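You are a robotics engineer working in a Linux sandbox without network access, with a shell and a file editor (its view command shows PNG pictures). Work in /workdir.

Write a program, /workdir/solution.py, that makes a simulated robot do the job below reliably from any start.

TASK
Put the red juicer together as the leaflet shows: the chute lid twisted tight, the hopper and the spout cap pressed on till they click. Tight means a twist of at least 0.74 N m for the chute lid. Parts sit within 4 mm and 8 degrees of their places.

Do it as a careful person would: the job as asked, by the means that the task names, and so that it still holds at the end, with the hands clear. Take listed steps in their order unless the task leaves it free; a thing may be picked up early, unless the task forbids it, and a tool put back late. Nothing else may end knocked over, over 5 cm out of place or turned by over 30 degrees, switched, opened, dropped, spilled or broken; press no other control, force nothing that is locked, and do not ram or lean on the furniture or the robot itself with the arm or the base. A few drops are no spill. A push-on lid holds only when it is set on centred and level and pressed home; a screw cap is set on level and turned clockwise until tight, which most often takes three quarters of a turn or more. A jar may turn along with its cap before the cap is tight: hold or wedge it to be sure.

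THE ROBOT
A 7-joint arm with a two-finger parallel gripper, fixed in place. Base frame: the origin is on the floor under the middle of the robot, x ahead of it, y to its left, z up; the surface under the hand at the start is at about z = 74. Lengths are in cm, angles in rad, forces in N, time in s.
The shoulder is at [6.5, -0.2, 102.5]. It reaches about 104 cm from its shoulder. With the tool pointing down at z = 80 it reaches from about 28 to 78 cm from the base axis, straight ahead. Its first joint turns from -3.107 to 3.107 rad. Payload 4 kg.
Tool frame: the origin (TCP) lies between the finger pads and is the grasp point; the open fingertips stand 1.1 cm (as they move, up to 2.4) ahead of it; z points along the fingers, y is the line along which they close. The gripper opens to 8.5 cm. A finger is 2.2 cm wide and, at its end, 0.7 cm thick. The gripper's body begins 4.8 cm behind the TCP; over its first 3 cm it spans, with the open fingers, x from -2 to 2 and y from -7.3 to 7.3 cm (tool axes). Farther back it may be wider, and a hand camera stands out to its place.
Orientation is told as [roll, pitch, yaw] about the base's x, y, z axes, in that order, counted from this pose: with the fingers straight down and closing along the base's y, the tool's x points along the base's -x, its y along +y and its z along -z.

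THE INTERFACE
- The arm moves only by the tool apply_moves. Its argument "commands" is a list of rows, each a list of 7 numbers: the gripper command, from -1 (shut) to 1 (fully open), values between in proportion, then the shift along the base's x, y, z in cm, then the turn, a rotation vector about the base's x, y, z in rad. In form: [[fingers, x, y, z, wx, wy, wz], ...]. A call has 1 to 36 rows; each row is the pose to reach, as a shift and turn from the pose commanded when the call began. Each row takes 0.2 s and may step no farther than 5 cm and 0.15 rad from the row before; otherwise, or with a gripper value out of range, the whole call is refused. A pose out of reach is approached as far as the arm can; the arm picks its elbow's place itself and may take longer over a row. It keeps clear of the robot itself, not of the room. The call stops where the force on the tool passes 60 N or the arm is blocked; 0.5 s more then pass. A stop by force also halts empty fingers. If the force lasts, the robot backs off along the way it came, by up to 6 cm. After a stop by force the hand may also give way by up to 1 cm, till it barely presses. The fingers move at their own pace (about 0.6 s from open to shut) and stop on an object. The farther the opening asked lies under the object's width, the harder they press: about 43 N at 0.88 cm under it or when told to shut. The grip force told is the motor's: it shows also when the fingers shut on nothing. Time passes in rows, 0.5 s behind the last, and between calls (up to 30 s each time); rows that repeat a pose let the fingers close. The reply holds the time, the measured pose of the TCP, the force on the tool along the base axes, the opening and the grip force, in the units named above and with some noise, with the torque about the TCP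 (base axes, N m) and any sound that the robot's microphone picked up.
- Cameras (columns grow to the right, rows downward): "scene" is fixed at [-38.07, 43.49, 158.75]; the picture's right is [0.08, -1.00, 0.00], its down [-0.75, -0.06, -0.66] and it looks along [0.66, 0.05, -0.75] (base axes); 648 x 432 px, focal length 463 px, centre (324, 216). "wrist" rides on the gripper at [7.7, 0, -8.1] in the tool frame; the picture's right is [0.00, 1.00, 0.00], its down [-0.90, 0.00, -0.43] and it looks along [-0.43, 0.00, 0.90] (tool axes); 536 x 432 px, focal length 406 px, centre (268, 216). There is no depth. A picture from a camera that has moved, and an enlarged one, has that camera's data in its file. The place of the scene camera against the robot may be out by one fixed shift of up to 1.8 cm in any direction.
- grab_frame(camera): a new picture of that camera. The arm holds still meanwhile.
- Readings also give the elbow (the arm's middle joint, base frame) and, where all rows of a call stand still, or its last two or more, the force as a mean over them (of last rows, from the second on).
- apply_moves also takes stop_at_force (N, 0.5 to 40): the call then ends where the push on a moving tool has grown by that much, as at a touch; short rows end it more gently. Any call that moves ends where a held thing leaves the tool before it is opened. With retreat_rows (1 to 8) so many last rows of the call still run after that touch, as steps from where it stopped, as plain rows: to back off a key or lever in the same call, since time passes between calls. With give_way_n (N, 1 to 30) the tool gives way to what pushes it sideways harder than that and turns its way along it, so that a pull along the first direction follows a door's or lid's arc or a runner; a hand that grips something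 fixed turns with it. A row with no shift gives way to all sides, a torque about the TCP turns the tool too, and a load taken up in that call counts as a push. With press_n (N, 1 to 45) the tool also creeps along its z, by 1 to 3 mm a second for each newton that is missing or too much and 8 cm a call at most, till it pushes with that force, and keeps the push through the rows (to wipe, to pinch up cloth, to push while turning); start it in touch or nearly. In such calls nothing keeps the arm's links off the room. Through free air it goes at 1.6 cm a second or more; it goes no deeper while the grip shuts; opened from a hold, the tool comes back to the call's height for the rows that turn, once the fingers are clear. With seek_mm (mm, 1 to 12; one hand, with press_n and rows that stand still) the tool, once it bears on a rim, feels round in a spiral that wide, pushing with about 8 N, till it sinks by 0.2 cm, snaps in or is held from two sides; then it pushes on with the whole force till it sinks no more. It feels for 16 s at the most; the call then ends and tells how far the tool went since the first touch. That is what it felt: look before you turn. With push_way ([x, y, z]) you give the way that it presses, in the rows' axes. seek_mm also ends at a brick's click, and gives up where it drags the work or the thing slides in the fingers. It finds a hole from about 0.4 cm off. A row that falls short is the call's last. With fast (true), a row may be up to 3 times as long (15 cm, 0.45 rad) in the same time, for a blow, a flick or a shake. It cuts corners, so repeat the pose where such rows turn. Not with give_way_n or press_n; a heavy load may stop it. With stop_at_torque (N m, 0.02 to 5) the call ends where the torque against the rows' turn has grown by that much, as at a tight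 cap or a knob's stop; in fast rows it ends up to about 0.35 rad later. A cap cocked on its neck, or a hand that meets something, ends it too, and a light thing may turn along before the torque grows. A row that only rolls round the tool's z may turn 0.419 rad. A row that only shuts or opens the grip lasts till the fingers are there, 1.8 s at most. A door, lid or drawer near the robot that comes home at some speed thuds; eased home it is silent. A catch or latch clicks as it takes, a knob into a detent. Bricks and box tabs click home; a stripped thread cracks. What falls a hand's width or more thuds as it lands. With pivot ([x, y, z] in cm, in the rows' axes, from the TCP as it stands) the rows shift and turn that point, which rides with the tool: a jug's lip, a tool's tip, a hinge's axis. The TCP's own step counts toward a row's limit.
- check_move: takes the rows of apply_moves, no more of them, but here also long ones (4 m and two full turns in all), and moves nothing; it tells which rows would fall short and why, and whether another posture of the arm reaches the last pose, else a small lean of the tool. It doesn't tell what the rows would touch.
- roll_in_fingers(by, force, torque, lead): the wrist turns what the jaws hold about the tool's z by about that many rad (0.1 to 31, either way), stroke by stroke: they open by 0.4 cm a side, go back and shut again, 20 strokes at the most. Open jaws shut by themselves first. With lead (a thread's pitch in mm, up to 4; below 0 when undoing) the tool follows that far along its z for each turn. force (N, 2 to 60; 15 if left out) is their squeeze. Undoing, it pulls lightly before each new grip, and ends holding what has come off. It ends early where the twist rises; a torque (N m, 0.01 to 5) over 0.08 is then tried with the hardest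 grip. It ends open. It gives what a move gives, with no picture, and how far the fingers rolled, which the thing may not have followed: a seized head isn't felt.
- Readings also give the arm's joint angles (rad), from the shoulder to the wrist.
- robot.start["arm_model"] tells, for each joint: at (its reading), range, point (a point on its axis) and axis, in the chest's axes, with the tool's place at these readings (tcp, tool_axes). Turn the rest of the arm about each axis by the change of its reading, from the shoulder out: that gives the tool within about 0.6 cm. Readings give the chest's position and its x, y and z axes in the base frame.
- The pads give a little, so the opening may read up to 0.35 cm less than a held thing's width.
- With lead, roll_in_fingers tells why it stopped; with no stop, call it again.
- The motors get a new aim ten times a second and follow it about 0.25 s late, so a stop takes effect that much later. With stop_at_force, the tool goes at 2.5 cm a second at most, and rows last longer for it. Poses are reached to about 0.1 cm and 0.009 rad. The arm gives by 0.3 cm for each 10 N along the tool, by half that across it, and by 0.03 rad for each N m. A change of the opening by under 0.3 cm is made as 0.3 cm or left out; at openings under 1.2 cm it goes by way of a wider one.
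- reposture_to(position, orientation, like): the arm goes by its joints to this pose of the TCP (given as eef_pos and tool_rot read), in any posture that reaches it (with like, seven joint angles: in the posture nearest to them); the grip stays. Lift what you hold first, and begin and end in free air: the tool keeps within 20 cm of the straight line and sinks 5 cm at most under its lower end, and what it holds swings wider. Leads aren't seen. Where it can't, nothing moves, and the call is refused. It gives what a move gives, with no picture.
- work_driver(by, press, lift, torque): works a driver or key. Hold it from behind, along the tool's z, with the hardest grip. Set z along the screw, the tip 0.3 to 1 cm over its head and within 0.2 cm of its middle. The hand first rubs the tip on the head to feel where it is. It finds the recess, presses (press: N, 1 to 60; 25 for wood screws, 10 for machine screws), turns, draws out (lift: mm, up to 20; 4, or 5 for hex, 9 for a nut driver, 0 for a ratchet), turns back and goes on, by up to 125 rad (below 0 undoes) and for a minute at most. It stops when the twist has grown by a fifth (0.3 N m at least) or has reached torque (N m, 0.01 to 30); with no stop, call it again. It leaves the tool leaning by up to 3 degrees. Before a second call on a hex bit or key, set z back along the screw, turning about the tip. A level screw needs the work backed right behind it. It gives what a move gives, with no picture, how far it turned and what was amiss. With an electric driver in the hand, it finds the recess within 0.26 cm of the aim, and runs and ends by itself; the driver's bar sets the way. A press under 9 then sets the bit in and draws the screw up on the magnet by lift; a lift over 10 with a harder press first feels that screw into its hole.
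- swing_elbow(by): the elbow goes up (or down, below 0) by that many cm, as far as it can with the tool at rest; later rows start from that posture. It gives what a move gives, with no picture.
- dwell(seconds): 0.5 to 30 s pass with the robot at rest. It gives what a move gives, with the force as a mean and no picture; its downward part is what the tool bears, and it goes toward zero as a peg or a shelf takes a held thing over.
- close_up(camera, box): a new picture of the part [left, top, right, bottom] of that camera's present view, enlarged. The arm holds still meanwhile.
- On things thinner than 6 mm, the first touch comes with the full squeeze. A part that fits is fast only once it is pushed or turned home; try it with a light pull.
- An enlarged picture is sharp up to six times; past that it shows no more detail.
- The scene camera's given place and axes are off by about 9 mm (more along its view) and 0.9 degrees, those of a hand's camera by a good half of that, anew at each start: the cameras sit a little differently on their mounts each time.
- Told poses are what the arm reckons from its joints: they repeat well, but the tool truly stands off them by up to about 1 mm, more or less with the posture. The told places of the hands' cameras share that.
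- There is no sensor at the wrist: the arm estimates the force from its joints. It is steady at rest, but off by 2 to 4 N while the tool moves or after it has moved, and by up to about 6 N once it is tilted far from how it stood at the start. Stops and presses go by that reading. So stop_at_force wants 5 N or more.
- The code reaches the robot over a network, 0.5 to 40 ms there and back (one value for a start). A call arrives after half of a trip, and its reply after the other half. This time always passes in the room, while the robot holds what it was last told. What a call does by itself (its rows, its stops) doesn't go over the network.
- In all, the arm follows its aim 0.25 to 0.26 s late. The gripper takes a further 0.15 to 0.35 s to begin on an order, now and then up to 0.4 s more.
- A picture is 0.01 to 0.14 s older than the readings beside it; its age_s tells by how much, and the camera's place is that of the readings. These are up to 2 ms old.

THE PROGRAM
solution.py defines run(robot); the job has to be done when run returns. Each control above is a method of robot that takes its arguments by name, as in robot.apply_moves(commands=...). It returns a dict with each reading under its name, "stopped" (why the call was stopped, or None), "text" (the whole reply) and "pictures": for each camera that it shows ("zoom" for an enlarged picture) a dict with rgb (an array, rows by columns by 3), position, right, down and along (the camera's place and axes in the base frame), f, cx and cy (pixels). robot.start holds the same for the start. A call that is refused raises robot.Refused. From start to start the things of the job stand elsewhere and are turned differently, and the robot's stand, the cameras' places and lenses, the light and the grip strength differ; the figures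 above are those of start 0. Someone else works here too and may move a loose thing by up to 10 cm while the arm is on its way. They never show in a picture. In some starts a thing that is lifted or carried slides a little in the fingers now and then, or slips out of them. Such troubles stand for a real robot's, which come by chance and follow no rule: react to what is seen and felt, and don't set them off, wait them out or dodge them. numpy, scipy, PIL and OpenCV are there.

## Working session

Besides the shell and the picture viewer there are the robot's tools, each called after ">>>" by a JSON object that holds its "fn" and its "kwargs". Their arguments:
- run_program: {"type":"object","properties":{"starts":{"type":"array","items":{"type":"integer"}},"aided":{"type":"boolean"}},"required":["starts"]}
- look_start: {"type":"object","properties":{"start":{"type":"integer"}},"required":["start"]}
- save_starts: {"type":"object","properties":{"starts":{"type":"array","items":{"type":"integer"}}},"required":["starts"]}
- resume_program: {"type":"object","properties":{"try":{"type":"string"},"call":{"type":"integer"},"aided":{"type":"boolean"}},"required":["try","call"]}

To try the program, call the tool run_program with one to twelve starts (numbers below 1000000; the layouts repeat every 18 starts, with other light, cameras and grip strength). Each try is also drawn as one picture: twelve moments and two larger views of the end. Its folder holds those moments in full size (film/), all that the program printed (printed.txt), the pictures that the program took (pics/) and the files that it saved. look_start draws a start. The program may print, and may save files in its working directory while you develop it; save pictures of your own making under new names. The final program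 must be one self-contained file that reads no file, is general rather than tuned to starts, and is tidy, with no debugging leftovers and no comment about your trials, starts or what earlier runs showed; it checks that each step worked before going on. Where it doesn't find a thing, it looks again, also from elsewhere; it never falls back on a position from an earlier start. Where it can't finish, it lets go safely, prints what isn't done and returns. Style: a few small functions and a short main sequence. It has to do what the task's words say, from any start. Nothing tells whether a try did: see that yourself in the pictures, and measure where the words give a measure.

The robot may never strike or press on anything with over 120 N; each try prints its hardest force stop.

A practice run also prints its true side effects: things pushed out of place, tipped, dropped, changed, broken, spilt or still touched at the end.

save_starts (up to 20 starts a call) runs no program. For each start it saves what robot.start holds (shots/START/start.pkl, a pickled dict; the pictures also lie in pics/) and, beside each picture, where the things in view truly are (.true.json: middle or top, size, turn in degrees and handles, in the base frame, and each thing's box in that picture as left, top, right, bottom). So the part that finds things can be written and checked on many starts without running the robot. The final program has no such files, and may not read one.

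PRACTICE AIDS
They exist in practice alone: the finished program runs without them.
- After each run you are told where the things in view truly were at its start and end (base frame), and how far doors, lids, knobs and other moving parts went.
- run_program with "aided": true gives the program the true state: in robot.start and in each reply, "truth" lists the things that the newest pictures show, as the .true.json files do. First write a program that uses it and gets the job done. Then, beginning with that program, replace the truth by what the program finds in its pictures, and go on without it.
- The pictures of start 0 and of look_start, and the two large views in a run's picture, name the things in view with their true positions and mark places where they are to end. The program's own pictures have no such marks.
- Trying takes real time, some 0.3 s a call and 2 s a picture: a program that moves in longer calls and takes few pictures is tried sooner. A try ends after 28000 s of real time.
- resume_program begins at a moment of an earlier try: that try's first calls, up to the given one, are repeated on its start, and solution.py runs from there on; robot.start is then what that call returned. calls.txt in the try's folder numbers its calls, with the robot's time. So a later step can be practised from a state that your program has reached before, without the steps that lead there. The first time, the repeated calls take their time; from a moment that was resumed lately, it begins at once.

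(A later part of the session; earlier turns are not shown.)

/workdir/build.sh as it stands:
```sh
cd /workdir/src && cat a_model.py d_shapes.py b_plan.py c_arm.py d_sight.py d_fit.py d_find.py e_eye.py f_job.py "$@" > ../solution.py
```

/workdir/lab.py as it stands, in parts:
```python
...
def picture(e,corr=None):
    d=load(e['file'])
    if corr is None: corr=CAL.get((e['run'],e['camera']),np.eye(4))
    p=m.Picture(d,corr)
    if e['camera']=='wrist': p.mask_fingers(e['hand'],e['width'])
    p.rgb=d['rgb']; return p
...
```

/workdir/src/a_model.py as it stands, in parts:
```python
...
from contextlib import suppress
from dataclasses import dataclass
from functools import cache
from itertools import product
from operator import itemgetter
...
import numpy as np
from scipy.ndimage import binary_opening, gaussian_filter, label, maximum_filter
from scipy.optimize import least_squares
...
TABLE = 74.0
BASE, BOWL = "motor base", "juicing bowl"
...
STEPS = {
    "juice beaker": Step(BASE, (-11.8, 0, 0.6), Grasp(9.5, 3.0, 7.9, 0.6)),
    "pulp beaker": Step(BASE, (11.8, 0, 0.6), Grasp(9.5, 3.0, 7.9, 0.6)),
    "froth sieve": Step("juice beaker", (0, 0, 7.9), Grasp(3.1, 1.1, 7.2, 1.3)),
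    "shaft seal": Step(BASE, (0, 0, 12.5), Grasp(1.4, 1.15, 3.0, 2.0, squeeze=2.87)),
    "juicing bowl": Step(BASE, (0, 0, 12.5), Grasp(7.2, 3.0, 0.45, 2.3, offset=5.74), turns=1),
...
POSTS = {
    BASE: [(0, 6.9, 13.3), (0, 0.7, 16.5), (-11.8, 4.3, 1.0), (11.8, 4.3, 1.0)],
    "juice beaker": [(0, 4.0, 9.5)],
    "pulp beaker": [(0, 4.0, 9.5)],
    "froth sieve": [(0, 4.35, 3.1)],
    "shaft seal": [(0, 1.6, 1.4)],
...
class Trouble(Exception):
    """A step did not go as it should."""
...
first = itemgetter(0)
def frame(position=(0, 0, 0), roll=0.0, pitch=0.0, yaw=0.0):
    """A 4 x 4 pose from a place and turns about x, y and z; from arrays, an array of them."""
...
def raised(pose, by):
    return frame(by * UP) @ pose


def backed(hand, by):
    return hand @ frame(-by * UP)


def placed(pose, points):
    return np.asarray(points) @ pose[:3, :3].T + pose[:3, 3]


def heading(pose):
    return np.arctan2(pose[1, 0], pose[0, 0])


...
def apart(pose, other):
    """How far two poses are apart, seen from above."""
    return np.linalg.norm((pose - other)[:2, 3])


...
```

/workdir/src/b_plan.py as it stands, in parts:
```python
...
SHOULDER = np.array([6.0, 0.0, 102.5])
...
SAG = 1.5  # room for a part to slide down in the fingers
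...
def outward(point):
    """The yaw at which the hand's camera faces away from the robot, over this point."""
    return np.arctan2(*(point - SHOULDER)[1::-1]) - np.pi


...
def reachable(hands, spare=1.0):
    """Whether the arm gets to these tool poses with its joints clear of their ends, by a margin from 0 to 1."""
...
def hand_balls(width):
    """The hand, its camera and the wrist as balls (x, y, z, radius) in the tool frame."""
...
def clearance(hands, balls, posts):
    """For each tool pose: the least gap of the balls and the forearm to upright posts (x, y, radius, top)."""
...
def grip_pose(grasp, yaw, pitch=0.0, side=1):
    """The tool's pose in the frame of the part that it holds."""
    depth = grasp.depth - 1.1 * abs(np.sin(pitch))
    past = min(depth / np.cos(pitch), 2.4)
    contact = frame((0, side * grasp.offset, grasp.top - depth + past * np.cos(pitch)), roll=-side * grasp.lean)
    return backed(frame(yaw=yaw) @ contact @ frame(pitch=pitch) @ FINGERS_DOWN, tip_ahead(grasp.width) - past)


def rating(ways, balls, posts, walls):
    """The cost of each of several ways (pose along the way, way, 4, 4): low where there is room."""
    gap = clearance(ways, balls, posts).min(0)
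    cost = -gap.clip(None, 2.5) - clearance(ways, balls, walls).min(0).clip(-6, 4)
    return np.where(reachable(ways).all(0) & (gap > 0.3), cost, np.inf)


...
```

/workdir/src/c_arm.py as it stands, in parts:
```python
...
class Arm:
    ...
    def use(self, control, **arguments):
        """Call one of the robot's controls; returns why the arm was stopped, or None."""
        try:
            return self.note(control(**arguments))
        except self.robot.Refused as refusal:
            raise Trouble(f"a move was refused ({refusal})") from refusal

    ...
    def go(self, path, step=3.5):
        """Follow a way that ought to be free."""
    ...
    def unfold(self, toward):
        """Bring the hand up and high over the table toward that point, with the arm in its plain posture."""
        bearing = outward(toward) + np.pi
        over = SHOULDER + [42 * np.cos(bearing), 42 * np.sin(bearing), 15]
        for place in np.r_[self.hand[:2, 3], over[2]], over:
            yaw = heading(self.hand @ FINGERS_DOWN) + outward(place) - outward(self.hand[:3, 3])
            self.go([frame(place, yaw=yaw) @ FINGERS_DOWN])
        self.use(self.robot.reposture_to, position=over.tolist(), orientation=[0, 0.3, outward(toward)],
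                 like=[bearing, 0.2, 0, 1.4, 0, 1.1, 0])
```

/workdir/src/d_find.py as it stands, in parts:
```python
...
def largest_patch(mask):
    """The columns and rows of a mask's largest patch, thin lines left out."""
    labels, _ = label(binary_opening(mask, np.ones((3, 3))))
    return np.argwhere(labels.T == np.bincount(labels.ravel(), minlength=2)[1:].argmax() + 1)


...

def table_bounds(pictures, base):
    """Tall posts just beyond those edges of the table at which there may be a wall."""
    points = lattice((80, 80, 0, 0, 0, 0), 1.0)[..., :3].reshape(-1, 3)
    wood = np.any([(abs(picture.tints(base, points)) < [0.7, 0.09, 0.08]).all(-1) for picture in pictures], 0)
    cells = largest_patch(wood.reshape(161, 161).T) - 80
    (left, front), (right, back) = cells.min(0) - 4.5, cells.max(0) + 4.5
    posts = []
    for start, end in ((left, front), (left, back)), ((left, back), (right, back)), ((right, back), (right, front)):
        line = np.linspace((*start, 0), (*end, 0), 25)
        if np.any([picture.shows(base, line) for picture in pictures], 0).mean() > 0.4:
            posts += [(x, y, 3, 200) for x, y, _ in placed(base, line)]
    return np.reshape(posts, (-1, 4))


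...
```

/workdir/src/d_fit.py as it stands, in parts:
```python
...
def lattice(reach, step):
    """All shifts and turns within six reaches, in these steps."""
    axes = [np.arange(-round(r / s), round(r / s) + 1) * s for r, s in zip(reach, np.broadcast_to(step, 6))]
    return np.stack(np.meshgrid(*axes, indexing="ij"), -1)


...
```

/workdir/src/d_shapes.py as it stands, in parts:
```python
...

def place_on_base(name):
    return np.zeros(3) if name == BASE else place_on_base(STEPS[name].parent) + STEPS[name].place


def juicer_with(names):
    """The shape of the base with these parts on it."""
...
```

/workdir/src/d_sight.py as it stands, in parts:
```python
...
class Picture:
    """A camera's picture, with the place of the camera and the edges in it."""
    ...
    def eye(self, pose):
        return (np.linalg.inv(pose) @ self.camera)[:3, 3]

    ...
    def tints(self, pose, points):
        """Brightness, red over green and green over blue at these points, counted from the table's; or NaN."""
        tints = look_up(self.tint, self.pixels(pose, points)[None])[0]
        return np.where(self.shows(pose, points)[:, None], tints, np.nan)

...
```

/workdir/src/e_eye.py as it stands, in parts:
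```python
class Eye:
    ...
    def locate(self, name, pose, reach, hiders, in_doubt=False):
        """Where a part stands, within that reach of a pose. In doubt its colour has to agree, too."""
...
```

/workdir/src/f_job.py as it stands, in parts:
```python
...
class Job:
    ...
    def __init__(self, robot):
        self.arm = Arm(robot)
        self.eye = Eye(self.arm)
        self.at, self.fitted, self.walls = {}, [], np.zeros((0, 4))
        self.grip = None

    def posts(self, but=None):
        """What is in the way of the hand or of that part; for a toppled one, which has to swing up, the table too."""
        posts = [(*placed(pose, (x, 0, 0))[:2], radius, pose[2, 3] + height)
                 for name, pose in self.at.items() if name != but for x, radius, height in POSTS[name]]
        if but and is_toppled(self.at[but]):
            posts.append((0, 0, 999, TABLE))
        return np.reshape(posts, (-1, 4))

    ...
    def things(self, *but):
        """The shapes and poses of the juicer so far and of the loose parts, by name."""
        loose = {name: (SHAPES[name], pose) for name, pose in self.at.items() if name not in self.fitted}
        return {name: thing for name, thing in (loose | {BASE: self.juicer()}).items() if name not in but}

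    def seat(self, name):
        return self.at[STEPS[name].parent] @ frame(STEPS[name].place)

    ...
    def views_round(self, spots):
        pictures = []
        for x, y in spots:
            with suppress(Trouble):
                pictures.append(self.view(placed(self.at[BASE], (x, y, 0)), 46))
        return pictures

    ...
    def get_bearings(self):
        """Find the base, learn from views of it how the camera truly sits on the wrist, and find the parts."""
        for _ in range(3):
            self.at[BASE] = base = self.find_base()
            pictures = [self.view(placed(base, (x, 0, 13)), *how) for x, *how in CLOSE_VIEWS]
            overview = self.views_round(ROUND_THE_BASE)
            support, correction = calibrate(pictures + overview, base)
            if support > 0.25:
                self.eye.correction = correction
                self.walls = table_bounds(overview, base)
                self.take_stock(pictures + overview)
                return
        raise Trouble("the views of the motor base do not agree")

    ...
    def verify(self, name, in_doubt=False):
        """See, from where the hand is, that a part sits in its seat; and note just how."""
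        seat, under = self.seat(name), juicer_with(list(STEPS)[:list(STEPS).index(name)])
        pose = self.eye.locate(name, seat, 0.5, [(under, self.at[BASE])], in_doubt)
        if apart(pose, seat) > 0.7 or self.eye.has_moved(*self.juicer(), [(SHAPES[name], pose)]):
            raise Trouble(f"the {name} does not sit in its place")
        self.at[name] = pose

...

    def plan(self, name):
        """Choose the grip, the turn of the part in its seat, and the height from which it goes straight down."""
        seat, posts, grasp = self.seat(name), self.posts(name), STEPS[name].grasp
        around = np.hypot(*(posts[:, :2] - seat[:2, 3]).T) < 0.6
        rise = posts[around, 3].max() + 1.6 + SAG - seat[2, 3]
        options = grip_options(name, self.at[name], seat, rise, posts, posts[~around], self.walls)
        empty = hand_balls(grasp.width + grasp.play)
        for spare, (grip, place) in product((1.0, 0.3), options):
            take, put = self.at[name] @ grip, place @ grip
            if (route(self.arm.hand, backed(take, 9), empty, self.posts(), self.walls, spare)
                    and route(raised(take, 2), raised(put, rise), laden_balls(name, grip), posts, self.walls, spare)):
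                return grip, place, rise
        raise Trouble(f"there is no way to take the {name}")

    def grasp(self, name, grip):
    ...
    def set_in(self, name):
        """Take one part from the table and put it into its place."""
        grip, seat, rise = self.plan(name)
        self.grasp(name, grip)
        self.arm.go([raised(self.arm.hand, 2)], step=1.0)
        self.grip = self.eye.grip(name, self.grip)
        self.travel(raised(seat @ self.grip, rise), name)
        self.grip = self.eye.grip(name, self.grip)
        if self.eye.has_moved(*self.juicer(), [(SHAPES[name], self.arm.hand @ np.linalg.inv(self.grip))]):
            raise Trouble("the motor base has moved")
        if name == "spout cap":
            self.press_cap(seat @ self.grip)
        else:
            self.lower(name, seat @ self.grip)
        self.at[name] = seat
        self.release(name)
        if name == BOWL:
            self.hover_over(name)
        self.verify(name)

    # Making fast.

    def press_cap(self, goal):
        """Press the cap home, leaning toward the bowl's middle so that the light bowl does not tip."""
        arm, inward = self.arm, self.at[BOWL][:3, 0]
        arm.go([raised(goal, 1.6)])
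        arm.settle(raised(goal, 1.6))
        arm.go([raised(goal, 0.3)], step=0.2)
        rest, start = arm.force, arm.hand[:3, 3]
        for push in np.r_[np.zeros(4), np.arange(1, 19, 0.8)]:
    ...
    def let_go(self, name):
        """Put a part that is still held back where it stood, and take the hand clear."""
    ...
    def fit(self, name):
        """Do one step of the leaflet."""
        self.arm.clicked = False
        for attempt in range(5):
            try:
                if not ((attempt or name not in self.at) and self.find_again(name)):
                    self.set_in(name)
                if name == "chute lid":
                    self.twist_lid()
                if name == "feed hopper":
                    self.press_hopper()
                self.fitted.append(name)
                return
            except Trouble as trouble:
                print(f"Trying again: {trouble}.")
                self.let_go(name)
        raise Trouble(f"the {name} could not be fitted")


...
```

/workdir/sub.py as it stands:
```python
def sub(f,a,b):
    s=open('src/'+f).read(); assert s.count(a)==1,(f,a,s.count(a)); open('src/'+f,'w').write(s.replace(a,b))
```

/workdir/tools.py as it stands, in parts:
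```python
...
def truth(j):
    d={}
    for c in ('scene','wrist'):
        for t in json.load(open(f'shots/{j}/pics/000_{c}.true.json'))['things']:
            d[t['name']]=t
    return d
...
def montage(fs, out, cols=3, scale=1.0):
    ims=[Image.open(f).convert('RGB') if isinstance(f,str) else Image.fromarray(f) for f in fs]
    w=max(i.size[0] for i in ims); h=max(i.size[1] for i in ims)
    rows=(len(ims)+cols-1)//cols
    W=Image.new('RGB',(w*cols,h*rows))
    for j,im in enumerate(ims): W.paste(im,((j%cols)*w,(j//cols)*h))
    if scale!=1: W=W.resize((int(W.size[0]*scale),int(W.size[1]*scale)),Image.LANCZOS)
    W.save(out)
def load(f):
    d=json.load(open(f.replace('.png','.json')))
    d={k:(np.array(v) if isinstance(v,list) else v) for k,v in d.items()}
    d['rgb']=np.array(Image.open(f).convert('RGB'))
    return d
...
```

```bash
cd /workdir && cp old/solution_031.py solution.py && grep -h MOVED runs/*/printed.txt | sort -u | cut -c1-170 | head -70; sed -n 1,40p tools.py
```

```text
   MOVED froth sieve [46.1, 38.5, 89.9] -> [47.1, 47.4, 75.5] 83.0 0 at juicing bowl 416
   MOVED froth sieve [46.2, 36.1, 90.0] -> [46.1, 38.5, 89.9] 121.0 43 at shaft seal 167
   MOVED froth sieve [64.5, 29.5, 75.5] -> [61.8, 35.2, 75.5] -1.0 0 at near froth sieve
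   MOVED juicing bowl [22.3, 38.1, 92.0] -> [23.5, 37.0, 91.4] -45.0 5 at search spout cap
   MOVED juicing bowl [22.7, 37.6, 90.1] -> [22.3, 38.1, 92.0] -45.0 21 at trouble spout cap
   MOVED juicing bowl [25.3, 40.2, 91.6] -> [25.9, 39.6, 90.1] -45.0 0 at search spout cap
   MOVED juicing bowl [25.8, 39.6, 90.1] -> [25.3, 40.2, 91.6] -45.0 16 at trouble spout cap
   MOVED juicing bowl [35.2, 37.2, 92.5] -> [36.5, 36.1, 90.1] -45.0 0 at search spout cap
   MOVED juicing bowl [36.4, 36.1, 90.1] -> [35.2, 37.2, 92.5] -46.0 28 at trouble spout cap
   MOVED motor base [33.0, 46.9, 82.2] -> [31.6, 52.3, 82.2] -47.0 0 at juice beaker 45
   MOVED motor base [33.0, 46.9, 82.2] -> [37.4, 43.2, 82.2] -44.0 0 at hover juice beaker
   MOVED motor base [35.0, 42.4, 82.2] -> [36.6, 37.6, 82.2] -51.0 0 at juice beaker 39
   MOVED motor base [36.6, 36.3, 82.2] -> [39.4, 33.8, 82.2] -45.0 0 at juice beaker 45
   MOVED motor base [40.5, 33.6, 82.2] -> [38.1, 36.9, 82.2] -45.0 0 at juice beaker 48
   MOVED motor base [40.5, 33.6, 82.2] -> [49.8, 34.9, 82.2] -46.0 0 at juice beaker 45
   MOVED pulp beaker [50.3, 52.8, 78.8] -> [46.9, 57.6, 78.8] 69.0 0 at hover pulp beaker
   MOVED screw auger [67.7, 9.1, 78.4] -> [60.9, 16.3, 78.4] 86.0 0 at froth sieve 76
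   MOVED shaft seal [43.6, 36.2, 94.4] -> [69.2, 1.4, 74.7] 165.0 0 at wiper cage 490
   MOVED spout cap [16.6, 45.7, 90.6] -> [17.0, 46.0, 90.5] 73.0 0 at twist chute lid
   MOVED spout cap [17.0, 46.0, 90.5] -> [16.5, 45.7, 90.6] 75.0 0 at placed chute lid
   MOVED spout cap [19.7, 54.7, 90.6] -> [19.3, 54.4, 90.6] 44.0 0 at placed chute lid
   MOVED spout cap [28.6, 50.5, 90.6] -> [28.2, 50.2, 90.6] -47.0 0 at placed chute lid
   MOVED spout cap [29.3, 43.7, 90.6] -> [29.8, 44.0, 90.6] 93.0 0 at twist chute lid
   MOVED spout cap [31.4, 46.6, 90.6] -> [31.8, 46.9, 90.5] 163.0 0 at twist chute lid
   MOVED spout cap [31.8, 46.9, 90.5] -> [31.3, 46.6, 90.6] 166.0 0 at placed chute lid
   MOVED spout cap [33.6, 41.3, 90.6] -> [33.2, 40.9, 90.6] -144.0 0 at placed chute lid
   MOVED spout cap [36.3, 43.6, 90.6] -> [36.8, 44.0, 90.6] -46.0 0 at twist chute lid
   MOVED spout cap [48.0, 24.7, 90.6] -> [48.7, 24.7, 90.6] 132.0 0 at twist chute lid
import json, pickle, numpy as np
def truth(j):
    d={}
    for c in ('scene','wrist'):
        for t in json.load(open(f'shots/{j}/pics/000_{c}.true.json'))['things']:
            d[t['name']]=t
    return d
from PIL import Image
import glob
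def montage(fs, out, cols=3, scale=1.0):
    ims=[Image.open(f).convert('RGB') if isinstance(f,str) else Image.fromarray(f) for f in fs]
    w=max(i.size[0] for i in ims); h=max(i.size[1] for i in ims)
    rows=(len(ims)+cols-1)//cols
    W=Image.new('RGB',(w*cols,h*rows))
    for j,im in enumerate(ims): W.paste(im,((j%cols)*w,(j//cols)*h))
    if scale!=1: W=W.resize((int(W.size[0]*scale),int(W.size[1]*scale)),Image.LANCZOS)
    W.save(out)
def load(f):
    d=json.load(open(f.replace('.png','.json')))
    d={k:(np.array(v) if isinstance(v,list) else v) for k,v in d.items()}
    d['rgb']=np.array(Image.open(f).convert('RGB'))
    return d
import cv2
from scipy.ndimage import map_coordinates, gaussian_filter, gaussian_filter1d
from scipy.optimize import minimize
def project(pic, P):
    d=np.asarray(P,float)-pic['position']; z=d@pic['along']
    return np.stack([pic['cx']+pic['f']*(d@pic['right'])/z, pic['cy']+pic['f']*(d@pic['down'])/z],-1)
def ring(c,r,z,n=120):
    a=np.arange(n)*2*np.pi/n
    return np.stack([c[0]+r*np.cos(a),c[1]+r*np.sin(a),np.full(n,z)],-1)
def sample(img,uv):
    return np.stack([map_coordinates(img[...,k],[uv[...,1]-0.5,uv[...,0]-0.5],order=1,mode='nearest') for k in range(img.shape[2])],-1)
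def edge(pic,img,c,r,z,d=None):
    P=ring(c,r,z); uv=project(pic,P); t=np.roll(uv,-1,0)-np.roll(uv,1,0); t/=np.linalg.norm(t,axis=1)[:,None]; n=np.stack([t[:,1],-t[:,0]],1)
    return np.sqrt(np.linalg.norm(sample(img,uv+n)-sample(img,uv-n),axis=1)).mean()
def draw(pic,c,circles,img=None,col=(255,0,255)):
    img=pic['rgb'].copy() if img is None else img
    for r,z in circles:
        uv=project(pic,ring(c,r,z,72))-0.5
```

```bash
cd /workdir && cat > t_mc.py <<'EOF'
import sys, time, pickle, types
from multiprocessing import Pool
import numpy as np
from tools import truth
import solution as S
from solution import *
def world(j):
    at={}
    for jj in (j,j+18):
      for n,t in truth(jj).items():
        if n in POSTS:
            p=frame([*t['centre'][:2],74],yaw=np.radians(t['yaw']))
            at[n]=p@frame([0,0.25,0]) if n=='juicing bowl' else p
    return at
def P(at,names):
    return np.array([(*placed(at[n],[x,0,0])[:2],r,at[n][2,3]+h) for n in names for x,r,h in POSTS[n]])
def scene(seed):
    rng=np.random.default_rng(seed); j=seed%18
    at=world(j); B=at[BASE]
    loc=np.array([[*placed(np.linalg.inv(B),p[:3,3])[:2],POSTS[n][0][1]] for n,p in at.items()])
    xm=(loc[:,0]+loc[:,2]).max(); ym=(loc[:,1]-loc[:,2]).min(); yM=(loc[:,1]+loc[:,2]).max()
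    walls=np.array([(*placed(B,[max(47,xm+3)+3,y,0])[:2],3,200) for y in range(-15,50,3)])
    who=BASE if rng.random()<0.6 else rng.choice([n for n in STEPS if n in at])
    for _ in range(300):
        a=rng.uniform(0,2*np.pi); d=rng.uniform(3,10); t=rng.normal()*0.05 if rng.random()<0.7 else rng.uniform(-0.6,0.6)
        new=frame([d*np.cos(a),d*np.sin(a),0])@at[who]@frame(yaw=t)
        A=P({who:new},[who]); O=P(at,[n for n in at if n!=who])
        gap=np.hypot(A[:,None,0]-O[:,0],A[:,None,1]-O[:,1])-A[:,None,2]-O[:,2]
        l=placed(np.linalg.inv(B),np.c_[A[:,:2],0*A[:,0]])
        if gap.min()>0.0 and (l[:,1]-A[:,2]).min()>ym-2 and (l[:,0]+A[:,2]).max()<xm+2 and (l[:,1]+A[:,2]).max()<yM+3:
            at[who]=new; break
    return at,walls,who
def stub(at,walls):
    job=Job.__new__(Job); job.at=at; job.walls=walls; job.fitted=[]; job.grip=None
    job.arm=types.SimpleNamespace(hand=frame(at[BASE][:3,3]+[0,0,35],yaw=-2.3)@FINGERS_DOWN, opening=8.5)
    return job
def trial(seed):
    at,walls,who=scene(seed); job=stub(at,walls); out=[]
    for n,s in STEPS.items():
        if n not in at: at[n]=job.seat(n); job.fitted.append(n); continue
        try:
            g,st,rise=job.plan(n)
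            job.arm.hand=raised(backed(st@g,7),2+s.drop)
        except Trouble as e:
            out.append(n); st=job.seat(n)
        at[n]=st; job.fitted.append(n)
    return seed,who,out
if __name__=='__main__':
    t0=time.time()
    with Pool(2) as p:
        res=[]
        for r in p.imap_unordered(trial,range(int(sys.argv[1]),int(sys.argv[2]))):
            res.append(r)
            if r[2]: print(r,flush=True)
    print(len(res),sum(bool(r[2]) for r in res),'%.0fs'%(time.time()-t0))
EOF
export OMP_NUM_THREADS=1 OPENBLAS_NUM_THREADS=1; timeout 560 python t_mc.py 0 72
```

```text
(10, np.str_('shaft seal'), ['shaft seal'])
(23, np.str_('spout cap'), ['spout cap'])
(60, 'motor base', ['spout cap'])
(61, 'motor base', ['spout cap'])
(65, 'motor base', ['spout cap'])
72 5 215s
```

```bash
cd /workdir && export OMP_NUM_THREADS=1 OPENBLAS_NUM_THREADS=1; (timeout 570 python t_mc.py 72 252 > mc1.txt; cat mc1.txt)
```

```text
(139, 'motor base', ['spout cap'])
(161, 'motor base', ['spout cap'])
(164, 'motor base', ['spout cap'])
(186, 'motor base', ['spout cap'])
(187, 'motor base', ['spout cap'])
(190, 'motor base', ['spout cap'])
(202, 'motor base', ['spout cap'])
(211, 'motor base', ['spout cap'])
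(231, 'motor base', ['spout cap'])
180 9 512s
```

```bash
cd /workdir && ls runs/031_start102/pics | grep png | head -50 | tr '\n' ' '; python - <<'EOF'
from tools import montage
import glob
fs=sorted(glob.glob('runs/031_start102/pics/*_wrist.png'))
montage(fs[6:18],'v.png',4,0.6)
print(fs[6:18])
EOF
```

```text
000_scene.png 000_wrist.png 001_scene.png 007_wrist.png 010_wrist.png 016_wrist.png 019_wrist.png 021_wrist.png 025_wrist.png 028_wrist.png 033_wrist.png 036_wrist.png 039_wrist.png 045_wrist.png 048_wrist.png 054_wrist.png 059_wrist.png 063_wrist.png 065_wrist.png 068_wrist.png 070_wrist.png 072_wrist.png 076_wrist.png 078_wrist.png 083_wrist.png 085_wrist.png 091_wrist.png 095_wrist.png 097_wrist.png 101_wrist.png 104_wrist.png 109_wrist.png 112_wrist.png 117_wrist.png 121_wrist.png 125_wrist.png 131_wrist.png 133_wrist.png 136_wrist.png 141_wrist.png 143_wrist.png 149_wrist.png 152_wrist.png 158_wrist.png 162_wrist.png 165_wrist.png 172_wrist.png 174_wrist.png 177_wrist.png 181_wrist.png ['runs/031_start102/pics/025_wrist.png', 'runs/031_start102/pics/028_wrist.png', 'runs/031_start102/pics/033_wrist.png', 'runs/031_start102/pics/036_wrist.png', 'runs/031_start102/pics/039_wrist.png', 'runs/031_start102/pics/045_wrist.png', 'runs/031_start102/pics/048_wrist.png', 'runs/031_start102/pics/054_wrist.png', 'runs/031_start102/pics/059_wrist.png', 'runs/031_start102/pics/063_wrist.png', 'runs/031_start102/pics/065_wrist.png', 'runs/031_start102/pics/068_wrist.png']
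```

View /workdir/v.png

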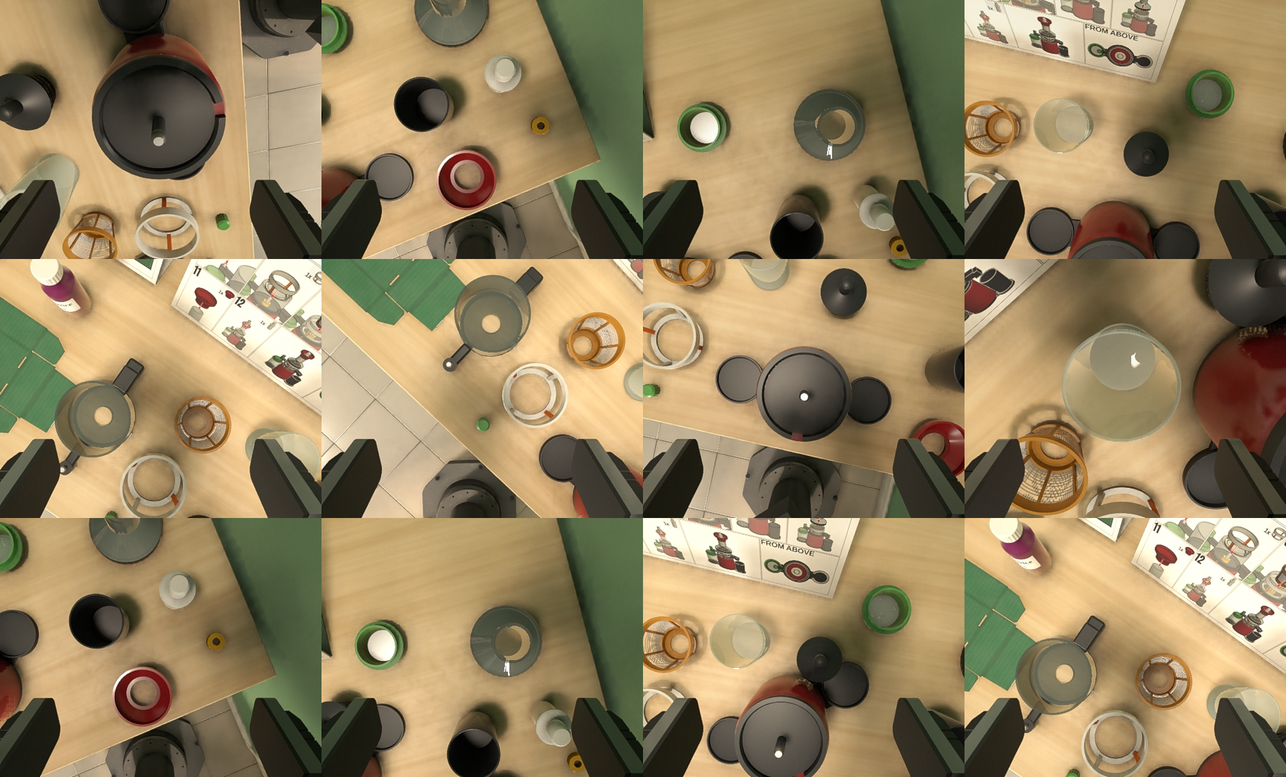

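```bash
cd /workdir && cat > t_mc2.py <<'EOF'
from t_mc import *
def best(name,pose,posts,walls,steep):
    grasp=STEPS[name].grasp; balls=hand_balls(grasp.width+grasp.play); out=(-9,0)
    for pitch in np.radians(np.arange(-steep,steep+1,6)):
        for side in (1,-1) if grasp.offset else (1,):
            take=pose@grip_pose(grasp,TURNS,pitch,side)
            ways=np.array([take,backed(take,4),backed(take,9),raised(take,14)])
            gap=np.where(reachable(ways).all(0),clearance(ways,balls,posts).min(0),-9)
            if gap.max()>out[0]: out=(round(gap.max(),1),round(np.degrees(pitch)))
    return out
for seed,n in [(10,'shaft seal')]+[(s,'spout cap') for s in (23,60,61,65,139,161,164,186,187,190,202,211,231)]:
    at,walls,who=scene(seed); job=stub(at,walls)
    loc=placed(np.linalg.inv(at[BASE]),at[n][:3,3])[:2].round(1)
    now=job.posts(n); r=[best(n,at[n],now,walls,s) for s in (42,60)]
    for m in STEPS:
        if m==n: break
        at[m]=job.seat(m)
    due=job.posts(n); r2=[best(n,at[n],due,walls,s) for s in (42,60)]
    print(seed,who,n,loc,'world',at[n][:2,3].round(0),'now',[tuple(map(float,x)) for x in r],'due',[tuple(map(float,x)) for x in r2])
EOF
python t_mc2.py
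```

```text
10 shaft seal shaft seal [39.5 -2.6] world [66.  3.] now [(-0.0, 6.0), (0.1, 60.0)] due [(-0.0, 6.0), (0.1, 60.0)]
23 spout cap spout cap [-7.9 -6. ] world [27. 38.] now [(0.6, -30.0), (0.6, -30.0)] due [(0.1, -30.0), (0.1, -30.0)]
60 motor base spout cap [4.4 7.5] world [47. 42.] now [(-0.5, -12.0), (-0.5, -12.0)] due [(-0.6, -18.0), (-0.6, -18.0)]
61 motor base spout cap [-3.8  8. ] world [28. 51.] now [(0.1, -24.0), (0.1, -24.0)] due [(0.1, -24.0), (0.1, -24.0)]
65 motor base spout cap [-6.7 -4.7] world [21. 46.] now [(-0.2, 42.0), (-0.2, 48.0)] due [(-0.7, -42.0), (-0.6, -60.0)]
139 motor base spout cap [-4.5  7.5] world [58. 16.] now [(-0.4, -12.0), (-0.4, -12.0)] due [(0.2, -24.0), (0.2, -24.0)]
161 motor base spout cap [ 8.2 -7.2] world [32. 17.] now [(0.8, -24.0), (0.8, -24.0)] due [(0.3, -42.0), (0.5, -48.0)]
164 motor base spout cap [-10.    6.4] world [44. 55.] now [(0.5, -36.0), (0.5, -36.0)] due [(-1.0, -6.0), (-1.0, -6.0)]
186 motor base spout cap [-2.3  8.9] world [47. 42.] now [(-0.4, -12.0), (-0.4, -12.0)] due [(-0.0, -18.0), (-0.0, -18.0)]
187 motor base spout cap [-5.6  7. ] world [28. 51.] now [(0.3, -24.0), (0.3, -24.0)] due [(0.3, -24.0), (0.3, -24.0)]
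190 motor base spout cap [-9.  -6.9] world [26. 33.] now [(0.8, -42.0), (0.9, -54.0)] due [(0.3, -42.0), (0.3, -54.0)]
202 motor base spout cap [10.2 -5.9] world [39. 21.] now [(0.3, -30.0), (0.3, -30.0)] due [(-0.4, -24.0), (-0.4, -24.0)]
211 motor base spout cap [-6.4  6. ] world [58. 16.] now [(-0.4, -12.0), (-0.4, -12.0)] due [(-0.5, -18.0), (-0.5, -18.0)]
231 motor base spout cap [-13.8   5.4] world [25. 59.] now [(0.5, 12.0), (0.5, 12.0)] due [(0.1, -12.0), (0.1, -12.0)]
```

```bash
cd /workdir && cat > t_mc3.py <<'EOF'
from t_mc import *
import itertools
def best(name,pose,posts,walls,steep):
    grasp=STEPS[name].grasp; balls=hand_balls(grasp.width+grasp.play); out=(-9,0)
    for pitch in np.radians(np.arange(-steep,steep+1,6)):
        for side in (1,-1) if grasp.offset else (1,):
            take=pose@grip_pose(grasp,TURNS,pitch,side)
            ways=np.array([take,backed(take,4),backed(take,9),raised(take,14)])
            gap=np.where(reachable(ways).all(0),clearance(ways,balls,posts).min(0),-9)
            if gap.max()>out[0]:
                i=gap.argmax(); per=np.array([[clearance(w,balls[k:k+1],posts) for k in range(len(balls))] for w in ways[:,i]])
                w,k=np.unravel_index(per.argmin(),per.shape)
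                out=(float(round(gap.max(),1)),round(np.degrees(pitch)),int(w),balls[k].round(1).tolist())
    return out
at,walls,_=scene(12); at=world(12)
at[BASE]=frame([35.2,46.2,74],yaw=np.radians(-9)); at['screw auger']=frame([45.5,51.7,74])
job=stub(at,walls); n='screw auger'
print(best(n,at[n],job.posts(n),walls,42))
for m in STEPS:
    if m==n: break
    at[m]=job.seat(m); print(m,best(n,at[n],job.posts(n),walls,42))
for seed,n in [(10,'shaft seal')]+[(s,'spout cap') for s in (23,60,61,65,139,161,164,186,187,190,202,211,231)]:
    at,walls,who=scene(seed); job=stub(at,walls)
    r=best(n,at[n],job.posts(n),walls,42)
    for m in STEPS:
        if m==n: break
        at[m]=job.seat(m)
    print(seed,r,best(n,at[n],job.posts(n),walls,42))
EOF
python t_mc3.py
```

```text
(2.7, 0, 0, [0.0, 0.0, -8.0, 3.2])
juice beaker (2.7, 0, 0, [0.0, 0.0, -8.0, 3.2])
pulp beaker (0.8, 0, 0, [0.0, -3.6, -3.2, 2.0])
froth sieve (0.8, 0, 0, [0.0, -3.6, -3.2, 2.0])
shaft seal (0.8, 0, 0, [0.0, -3.6, -3.2, 2.0])
juicing bowl (0.4, 0, 0, [-5.3, 0.0, -11.5, 2.3])
spout cap (0.4, 0, 0, [-5.3, 0.0, -11.5, 2.3])
wiper cage (0.4, 0, 0, [-5.3, 0.0, -11.5, 2.3])
cone strainer (0.4, 0, 0, [-5.3, 0.0, -11.5, 2.3])
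10 (-0.0, 6, 0, [-5.3, 0.0, -11.5, 2.3]) (-0.0, 6, 0, [-5.3, 0.0, -11.5, 2.3])
23 (0.6, -30, 0, [-0.5, 2.5, 1.4, 0.7]) (0.1, -30, 0, [-0.5, 2.5, 1.4, 0.7])
60 (-0.5, -12, 0, [0.0, -3.4, -3.1, 2.0]) (-0.6, -18, 0, [-5.3, 0.0, -11.5, 2.3])
61 (0.1, -24, 0, [-0.5, -2.5, 1.4, 0.7]) (0.1, -24, 0, [-0.5, -2.5, 1.4, 0.7])
65 (-0.2, 42, 0, [-0.5, -2.5, 1.4, 0.7]) (-0.7, -42, 0, [0.0, 3.4, -3.1, 2.0])
139 (-0.4, -12, 0, [-5.3, 0.0, -11.5, 2.3]) (0.2, -24, 0, [0.0, -5.0, -7.0, 2.0])
161 (0.8, -24, 0, [0.0, -3.4, -3.1, 2.0]) (0.3, -42, 0, [0.0, -3.4, -3.1, 2.0])
164 (0.5, -36, 0, [0.0, -3.4, -3.1, 2.0]) (-1.0, -6, 0, [-5.3, 0.0, -11.5, 2.3])
186 (-0.4, -12, 0, [-5.3, 0.0, -11.5, 2.3]) (-0.0, -18, 0, [-5.3, 0.0, -11.5, 2.3])
187 (0.3, -24, 0, [-0.5, 2.5, 1.4, 0.7]) (0.3, -24, 0, [-0.5, 2.5, 1.4, 0.7])
190 (0.8, -42, 0, [-0.5, 2.5, 1.4, 0.7]) (0.3, -42, 0, [-0.5, 2.5, 1.4, 0.7])
202 (0.3, -30, 0, [-0.5, -2.5, 1.4, 0.7]) (-0.4, -24, 0, [-0.5, -2.5, 1.4, 0.7])
211 (-0.4, -12, 0, [-5.3, 0.0, -11.5, 2.3]) (-0.5, -18, 0, [-0.5, 2.5, 1.4, 0.7])
231 (0.5, 12, 0, [-0.5, -2.5, 1.4, 0.7]) (0.1, -12, 0, [0.0, 0.0, -8.0, 3.2])
```

```bash
cd /workdir && cat > /tmp/e1.py <<'EOF'
from sub import sub
sub('a_model.py', 'from dataclasses import dataclass\n', 'from copy import copy\nfrom dataclasses import dataclass\n')
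sub('a_model.py', 'from scipy.ndimage import binary_opening, gaussian_filter,', 'from scipy.ndimage import binary_opening, distance_transform_edt, gaussian_filter,')
sub('b_plan.py', '''    cost = -gap.clip(None, 2.5) - clearance(ways, balls, walls).min(0).clip(-6, 4)
    return np.where(reachable(ways).all(0) & (gap > 0.3), cost, np.inf)''',
'''    cost = 60 * (0.3 - gap).clip(0) - gap.clip(None, 2.5) - clearance(ways, balls, walls).min(0).clip(-6, 4)
    return np.where(reachable(ways).all(0) & (gap > -0.3), cost, np.inf)''')
sub('c_arm.py', '''        self.use(self.robot.reposture_to, position=over.tolist(), orientation=[0, 0.3, outward(toward)],
                 like=[bearing, 0.2, 0, 1.4, 0, 1.1, 0])''',
'''        with suppress(Trouble):
            self.use(self.robot.reposture_to, position=over.tolist(), orientation=[0, 0, outward(toward)],
                     like=[bearing, 0.25, 0, 1.15, 0, 1.75, 0])''')
sub('d_shapes.py', '''def place_on_base(name):''', '''def before(name):
    return list(STEPS)[:list(STEPS).index(name)]


def place_on_base(name):''')
sub('d_find.py', '''def table_bounds(pictures, base):
    """Tall posts just beyond those edges of the table at which there may be a wall."""
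    points = lattice((80, 80, 0, 0, 0, 0), 1.0)[..., :3].reshape(-1, 3)
    wood = np.any([(abs(picture.tints(base, points)) < [0.7, 0.09, 0.08]).all(-1) for picture in pictures], 0)
    cells = largest_patch(wood.reshape(161, 161).T) - 80
''', '''def survey_table(pictures, base):
    """Places where the table is bare all round, and tall posts just beyond those edges at which there may be a wall."""
    points = lattice((80, 80, 0, 0, 0, 0), 1.0)[..., :3].reshape(-1, 3)
    wood = np.any([(abs(picture.tints(base, points)) < [0.7, 0.09, 0.08]).all(-1) for picture in pictures], 0)
    cells = largest_patch(wood.reshape(161, 161).T) - 80
    bare = (distance_transform_edt(wood.reshape(161, 161)).ravel() > 7) & (points % 4 == 0).all(1)
''')
sub('d_find.py', '''    return np.reshape(posts, (-1, 4))''', '''    return placed(base, points[bare]), np.reshape(posts, (-1, 4))''')
sub('f_job.py', '''        self.at, self.fitted, self.walls = {}, [], np.zeros((0, 4))
''', '''        self.at, self.fitted = {}, []
        self.bare, self.walls = np.zeros((0, 3)), np.zeros((0, 4))
''')
sub('f_job.py', 'self.walls = table_bounds(overview, base)', 'self.bare, self.walls = survey_table(overview, base)')
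sub('f_job.py', 'juicer_with(list(STEPS)[:list(STEPS).index(name)])', 'juicer_with(before(name))')
sub('f_job.py', '''    def plan(self, name):
        """Choose the grip, the turn of the part in its seat, and the height from which it goes straight down."""
        seat, posts, grasp = self.seat(name), self.posts(name), STEPS[name].grasp
        around = np.hypot(*(posts[:, :2] - seat[:2, 3]).T) < 0.6
        rise = posts[around, 3].max() + 1.6 + SAG - seat[2, 3]''',
'''    def plan(self, name, seat):
        """The grip, the turn of the part in a seat, and the height from which it goes straight down; or None."""
        posts, grasp = self.posts(name), STEPS[name].grasp
        around = np.hypot(*(posts[:, :2] - seat[:2, 3]).T) < 0.6
        rise = posts[around, 3].max(initial=TABLE) + 1.6 + SAG - seat[2, 3]''')
sub('f_job.py', '''                return grip, place, rise
        raise Trouble(f"there is no way to take the {name}")
''', '''                return grip, place, rise
        return None
''')
sub('f_job.py', '''        grip, seat, rise = self.plan(name)
''', '''        plan = self.plan(name, self.seat(name))
        if plan is None:
            raise Trouble(f"there is no way to take the {name}")
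        grip, seat, rise = plan
''')
sub('f_job.py', '''    # Making fast.
''', '''    # Making room.

    def is_hemmed_in(self, name):
        """Whether a part stands so near the juicer that the hand will not get at it when its turn has come."""
        later = copy(self)
        later.at = self.at | {other: self.at[BASE] @ frame(place_on_base(other)) for other in before(name)}
        return apart(self.at[name], self.at[BASE]) < 22 and later.plan(name, later.seat(name)) is None

    def free_places(self, name):
        """Poses for a part on the bare table; first those with most room that are easy to reach."""
        posts, size = self.posts(name), max(abs(x) + radius for x, radius, _ in POSTS[name])
        gaps = (np.linalg.norm(self.bare[:, None, :2] - posts[:, :2], axis=-1) - posts[:, 2]).min(1) - size
        cost = 0.15 * abs(np.linalg.norm(self.bare - SHOULDER, axis=1) - 60) - gaps.clip(None, 7)
        return [frame(self.bare[i], yaw=heading(self.at[name])) for i in np.argsort(cost)[:8] if gaps[i] > 2]

    def move_aside(self, name):
        """Carry a part to a free place, if there is a way."""
        plan = next(filter(None, (self.plan(name, place) for place in self.free_places(name))), None)
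        if plan:
            try:
                self.grasp(name, plan[0])
                self.arm.go([raised(self.arm.hand, 2)], step=1.0)
                self.at[name] = plan[1]
            finally:
                self.let_go(name)
            self.at[name] = self.eye.locate(name, self.at[name], 0.5, self.things(name).values())

    def make_room(self, name):
        """Before this part is fitted, move those after it out of the way."""
        for other in self.things(name, BASE):
            if self.is_hemmed_in(other):
                self.move_aside(other)

    # Making fast.
''')
sub('f_job.py', '''                    self.set_in(name)
''', '''                    self.make_room(name)
                    self.set_in(name)
''')
EOF
PYTHONPATH=. python /tmp/e1.py && sh build.sh && cat > t_bare.py <<'EOF'
import glob, re, sys
import numpy as np, cv2
from tools import load
from solution import *
from t_mc import world, stub
ims=[]
for st,B in ((100,(40.1,32.7,-45)),(102,(31.1,39.4,-41)),(103,(48.3,14.4,-89)),(104,(45.8,20.4,-92)),(106,(28.1,47.8,-44)),(108,(26,39.8,-45))):
    fs=sorted(glob.glob(f'runs/031_start{st}/pics/*_wrist.png'))[7:13]
    pics=[Picture(load(f),np.eye(4)) for f in fs]
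    base=frame([*B[:2],74],yaw=np.radians(B[2]))
    bare,walls=survey_table(pics,base)
    at=world(st%18); job=stub(at,walls); job.bare=bare
    im=np.full((400,480,3),255,np.uint8); px=lambda p:(int((p[0]+40)*3),int(400-(p[1]+30)*2.999))
    for x,y,r,h in np.vstack([job.posts(),walls]): cv2.circle(im,px((x,y)),int(r*3),(0,0,0),1)
    for p in bare: cv2.circle(im,px(p),2,(0,150,0),-1)
    for k,p in enumerate(job.free_places('screw auger')): cv2.circle(im,px(p[:2,3]),5,(0,0,255) if k==0 else (255,0,0),1)
    cv2.circle(im,px((6,0)),6,(255,0,255),-1)
    ims.append(im); print(st,len(bare),[len(job.free_places(n)) for n in STEPS if n in at],[n for n in STEPS if n in at and job.is_hemmed_in(n)])
cv2.imwrite('v.png',np.vstack([np.hstack(ims[:3]),np.hstack(ims[3:])]))
EOF
python t_bare.py
```

```text
100 51 [8, 8, 8, 8, 6, 8, 8, 8, 8, 8, 8, 8] []
102 19 [7, 7, 8, 8, 1, 8, 5, 5, 7, 7, 5, 8] []
103 45 [8, 8, 8, 8, 3, 8, 8, 8, 8, 8, 8, 8] []
104 25 [8, 8, 8, 8, 4, 8, 6, 8, 8, 6, 6, 8] []
106 25 [8, 8, 8, 8, 4, 8, 7, 8, 8, 7, 8, 8] []
108 28 [8, 8, 8, 8, 3, 8, 6, 8, 8, 7, 8, 8] []
```

View /workdir/v.png

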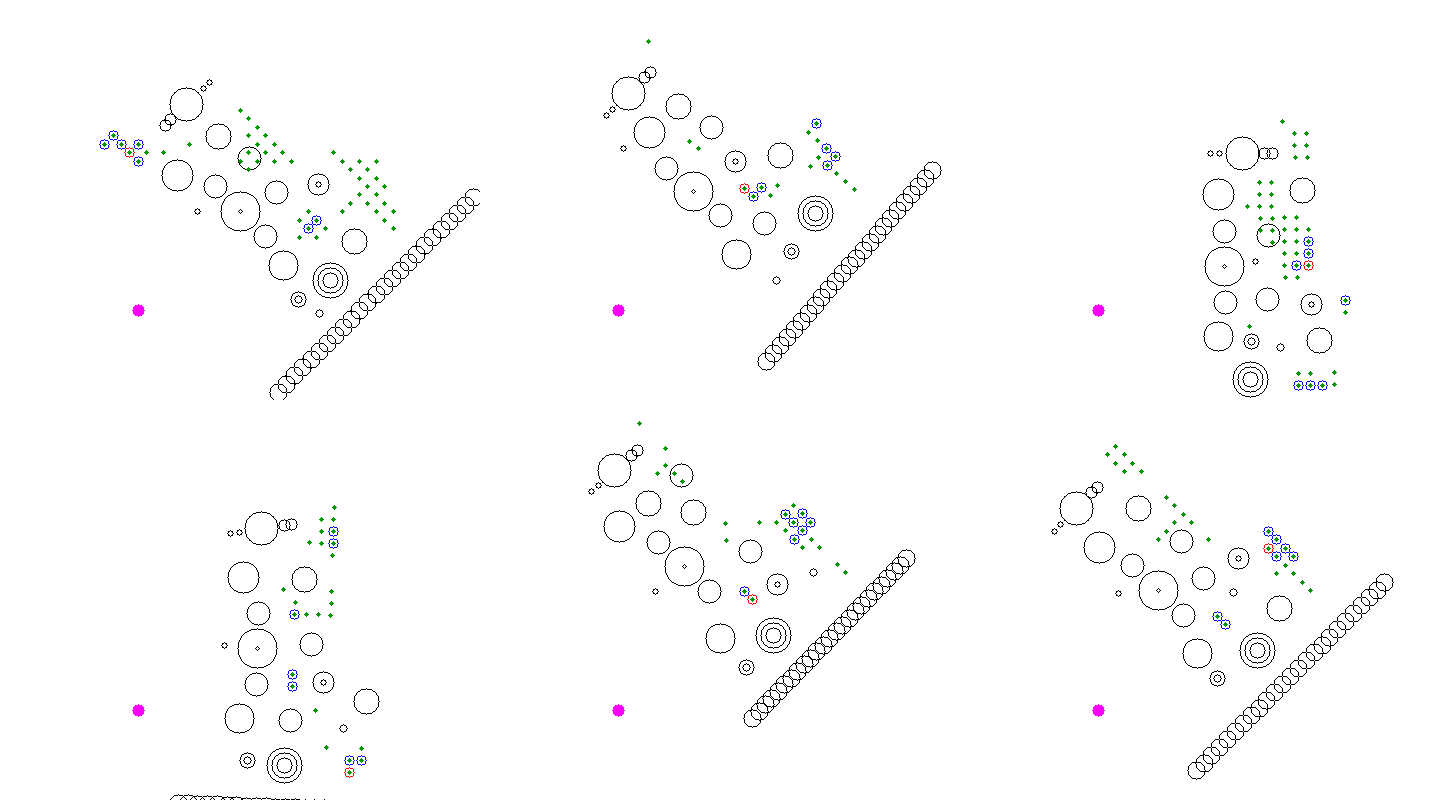

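```bash
cd /workdir && cp old/src_ctx7/d_find.py /tmp/d_find_old.py && cat > /tmp/e2.py <<'EOF'
from sub import sub
sub('a_model.py', 'distance_transform_edt, ', '')
sub('d_find.py', '''def survey_table(pictures, base):
    """Places where the table is bare all round, and tall posts just beyond those edges at which there may be a wall."""''',
'''def table_bounds(pictures, base):
    """Tall posts just beyond those edges of the table at which there may be a wall."""''')
sub('d_find.py', '''    bare = (distance_transform_edt(wood.reshape(161, 161)).ravel() > 7) & (points % 4 == 0).all(1)
''', '')
sub('d_find.py', '''    return placed(base, points[bare]), np.reshape(posts, (-1, 4))''', '''    return np.reshape(posts, (-1, 4))''')
sub('f_job.py', '''        self.at, self.fitted = {}, []
        self.bare, self.walls = np.zeros((0, 3)), np.zeros((0, 4))
''', '''        self.at, self.fitted, self.walls = {}, [], np.zeros((0, 4))
''')
sub('f_job.py', 'self.bare, self.walls = survey_table(overview, base)', 'self.walls = table_bounds(overview, base)')
sub('f_job.py', '''        """Poses for a part on the bare table; first those with most room that are easy to reach."""
        posts, size = self.posts(name), max(abs(x) + radius for x, radius, _ in POSTS[name])
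        gaps = (np.linalg.norm(self.bare[:, None, :2] - posts[:, :2], axis=-1) - posts[:, 2]).min(1) - size
        cost = 0.15 * abs(np.linalg.norm(self.bare - SHOULDER, axis=1) - 60) - gaps.clip(None, 7)
        return [frame(self.bare[i], yaw=heading(self.at[name])) for i in np.argsort(cost)[:8] if gaps[i] > 2]
''', '''        """Poses for a part between the things that stand on the table, the roomiest first."""
        posts, size = self.posts(name), max(abs(x) + radius for x, radius, _ in POSTS[name])
        spots = np.vstack([np.linspace(*ends, 5) for ends in combinations(posts[:, :2], 2)])
        gaps = (np.linalg.norm(spots[:, None] - posts[:, :2], axis=-1) - posts[:, 2]).min(1) - size
        return [frame((*spots[i], TABLE), yaw=heading(self.at[name])) for i in np.argsort(-gaps)[:12] if gaps[i] > 1.5]
''')
sub('a_model.py', 'from itertools import product', 'from itertools import combinations, product')
EOF
PYTHONPATH=. python /tmp/e2.py && sh build.sh && cat > t_bare.py <<'EOF'
import numpy as np, cv2
from solution import *
from t_mc import world, stub, scene
ims=[]
for j in range(18):
    _,walls,_=scene(j); at=world(j); job=stub(at,walls)
    im=np.full((260,250,3),255,np.uint8); px=lambda p:(int((p[0]+20)*2),int(260-(p[1]+35)*2))
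    for x,y,r,h in np.vstack([job.posts(),walls]): cv2.circle(im,px((x,y)),int(r*2),(0,0,0),1)
    fp=job.free_places('screw auger')
    for k,p in enumerate(fp): cv2.circle(im,px(p[:2,3]),7 if k==0 else 2,(0,0,255) if k==0 else (255,0,0),1)
    cv2.circle(im,px((6,0)),4,(255,0,255),-1)
    P=job.posts('screw auger')
    ims.append(im); print(j,[len(job.free_places(n)) for n in STEPS if n in at],round((np.hypot(*(P[:,:2]-fp[0][:2,3]).T)-P[:,2]).min(),1),[n for n in STEPS if n in at and job.is_hemmed_in(n)])
cv2.imwrite('v.png',np.vstack([np.hstack(ims[k:k+6]) for k in (0,6,12)]))
EOF
python t_bare.py
```

```text
0 [12, 12, 12, 12, 0, 12, 12, 12, 12, 3, 12, 12] 6.9 []
1 [12, 12, 12, 12, 0, 12, 12, 12, 12, 0, 12, 12] 7.1 []
2 [12, 12, 12, 12, 0, 12, 12, 12, 12, 6, 12, 12] 6.8 []
3 [11, 12, 12, 12, 0, 12, 10, 12, 10, 6, 12, 12] 6.8 []
4 [12, 12, 12, 12, 0, 12, 11, 12, 12, 2, 12, 12] 8.3 []
5 [12, 12, 12, 12, 0, 12, 12, 12, 12, 0, 12, 12] 10.4 []
6 [12, 12, 12, 12, 0, 12, 12, 12, 12, 12, 12, 12] 10.3 []
7 [12, 12, 12, 12, 0, 12, 12, 12, 12, 7, 12, 12] 10.3 []
8 [12, 12, 12, 12, 0, 12, 12, 12, 12, 0, 12, 12] 7.2 []
9 [12, 12, 12, 12, 0, 12, 12, 12, 12, 0, 12, 12] 11.2 []
10 [12, 12, 12, 12, 0, 12, 12, 12, 12, 10, 12, 12] 11.1 []
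11 [12, 12, 12, 12, 0, 12, 12, 12, 4, 12, 12, 12] 7.5 []
12 [12, 12, 12, 12, 0, 12, 12, 12, 12, 0, 12, 12] 9.6 []
13 [12, 12, 12, 12, 0, 12, 12, 12, 12, 12, 12, 12] 13.3 []
14 [12, 12, 12, 12, 0, 12, 12, 12, 12, 2, 12, 12] 9.9 []
15 [12, 12, 12, 12, 0, 12, 10, 12, 12, 3, 8, 12] 6.8 []
16 [12, 12, 12, 12, 0, 12, 12, 12, 12, 12, 12, 12] 9.1 []
17 [12, 12, 12, 12, 0, 12, 12, 12, 12, 12, 12, 12] 12.0 []
```

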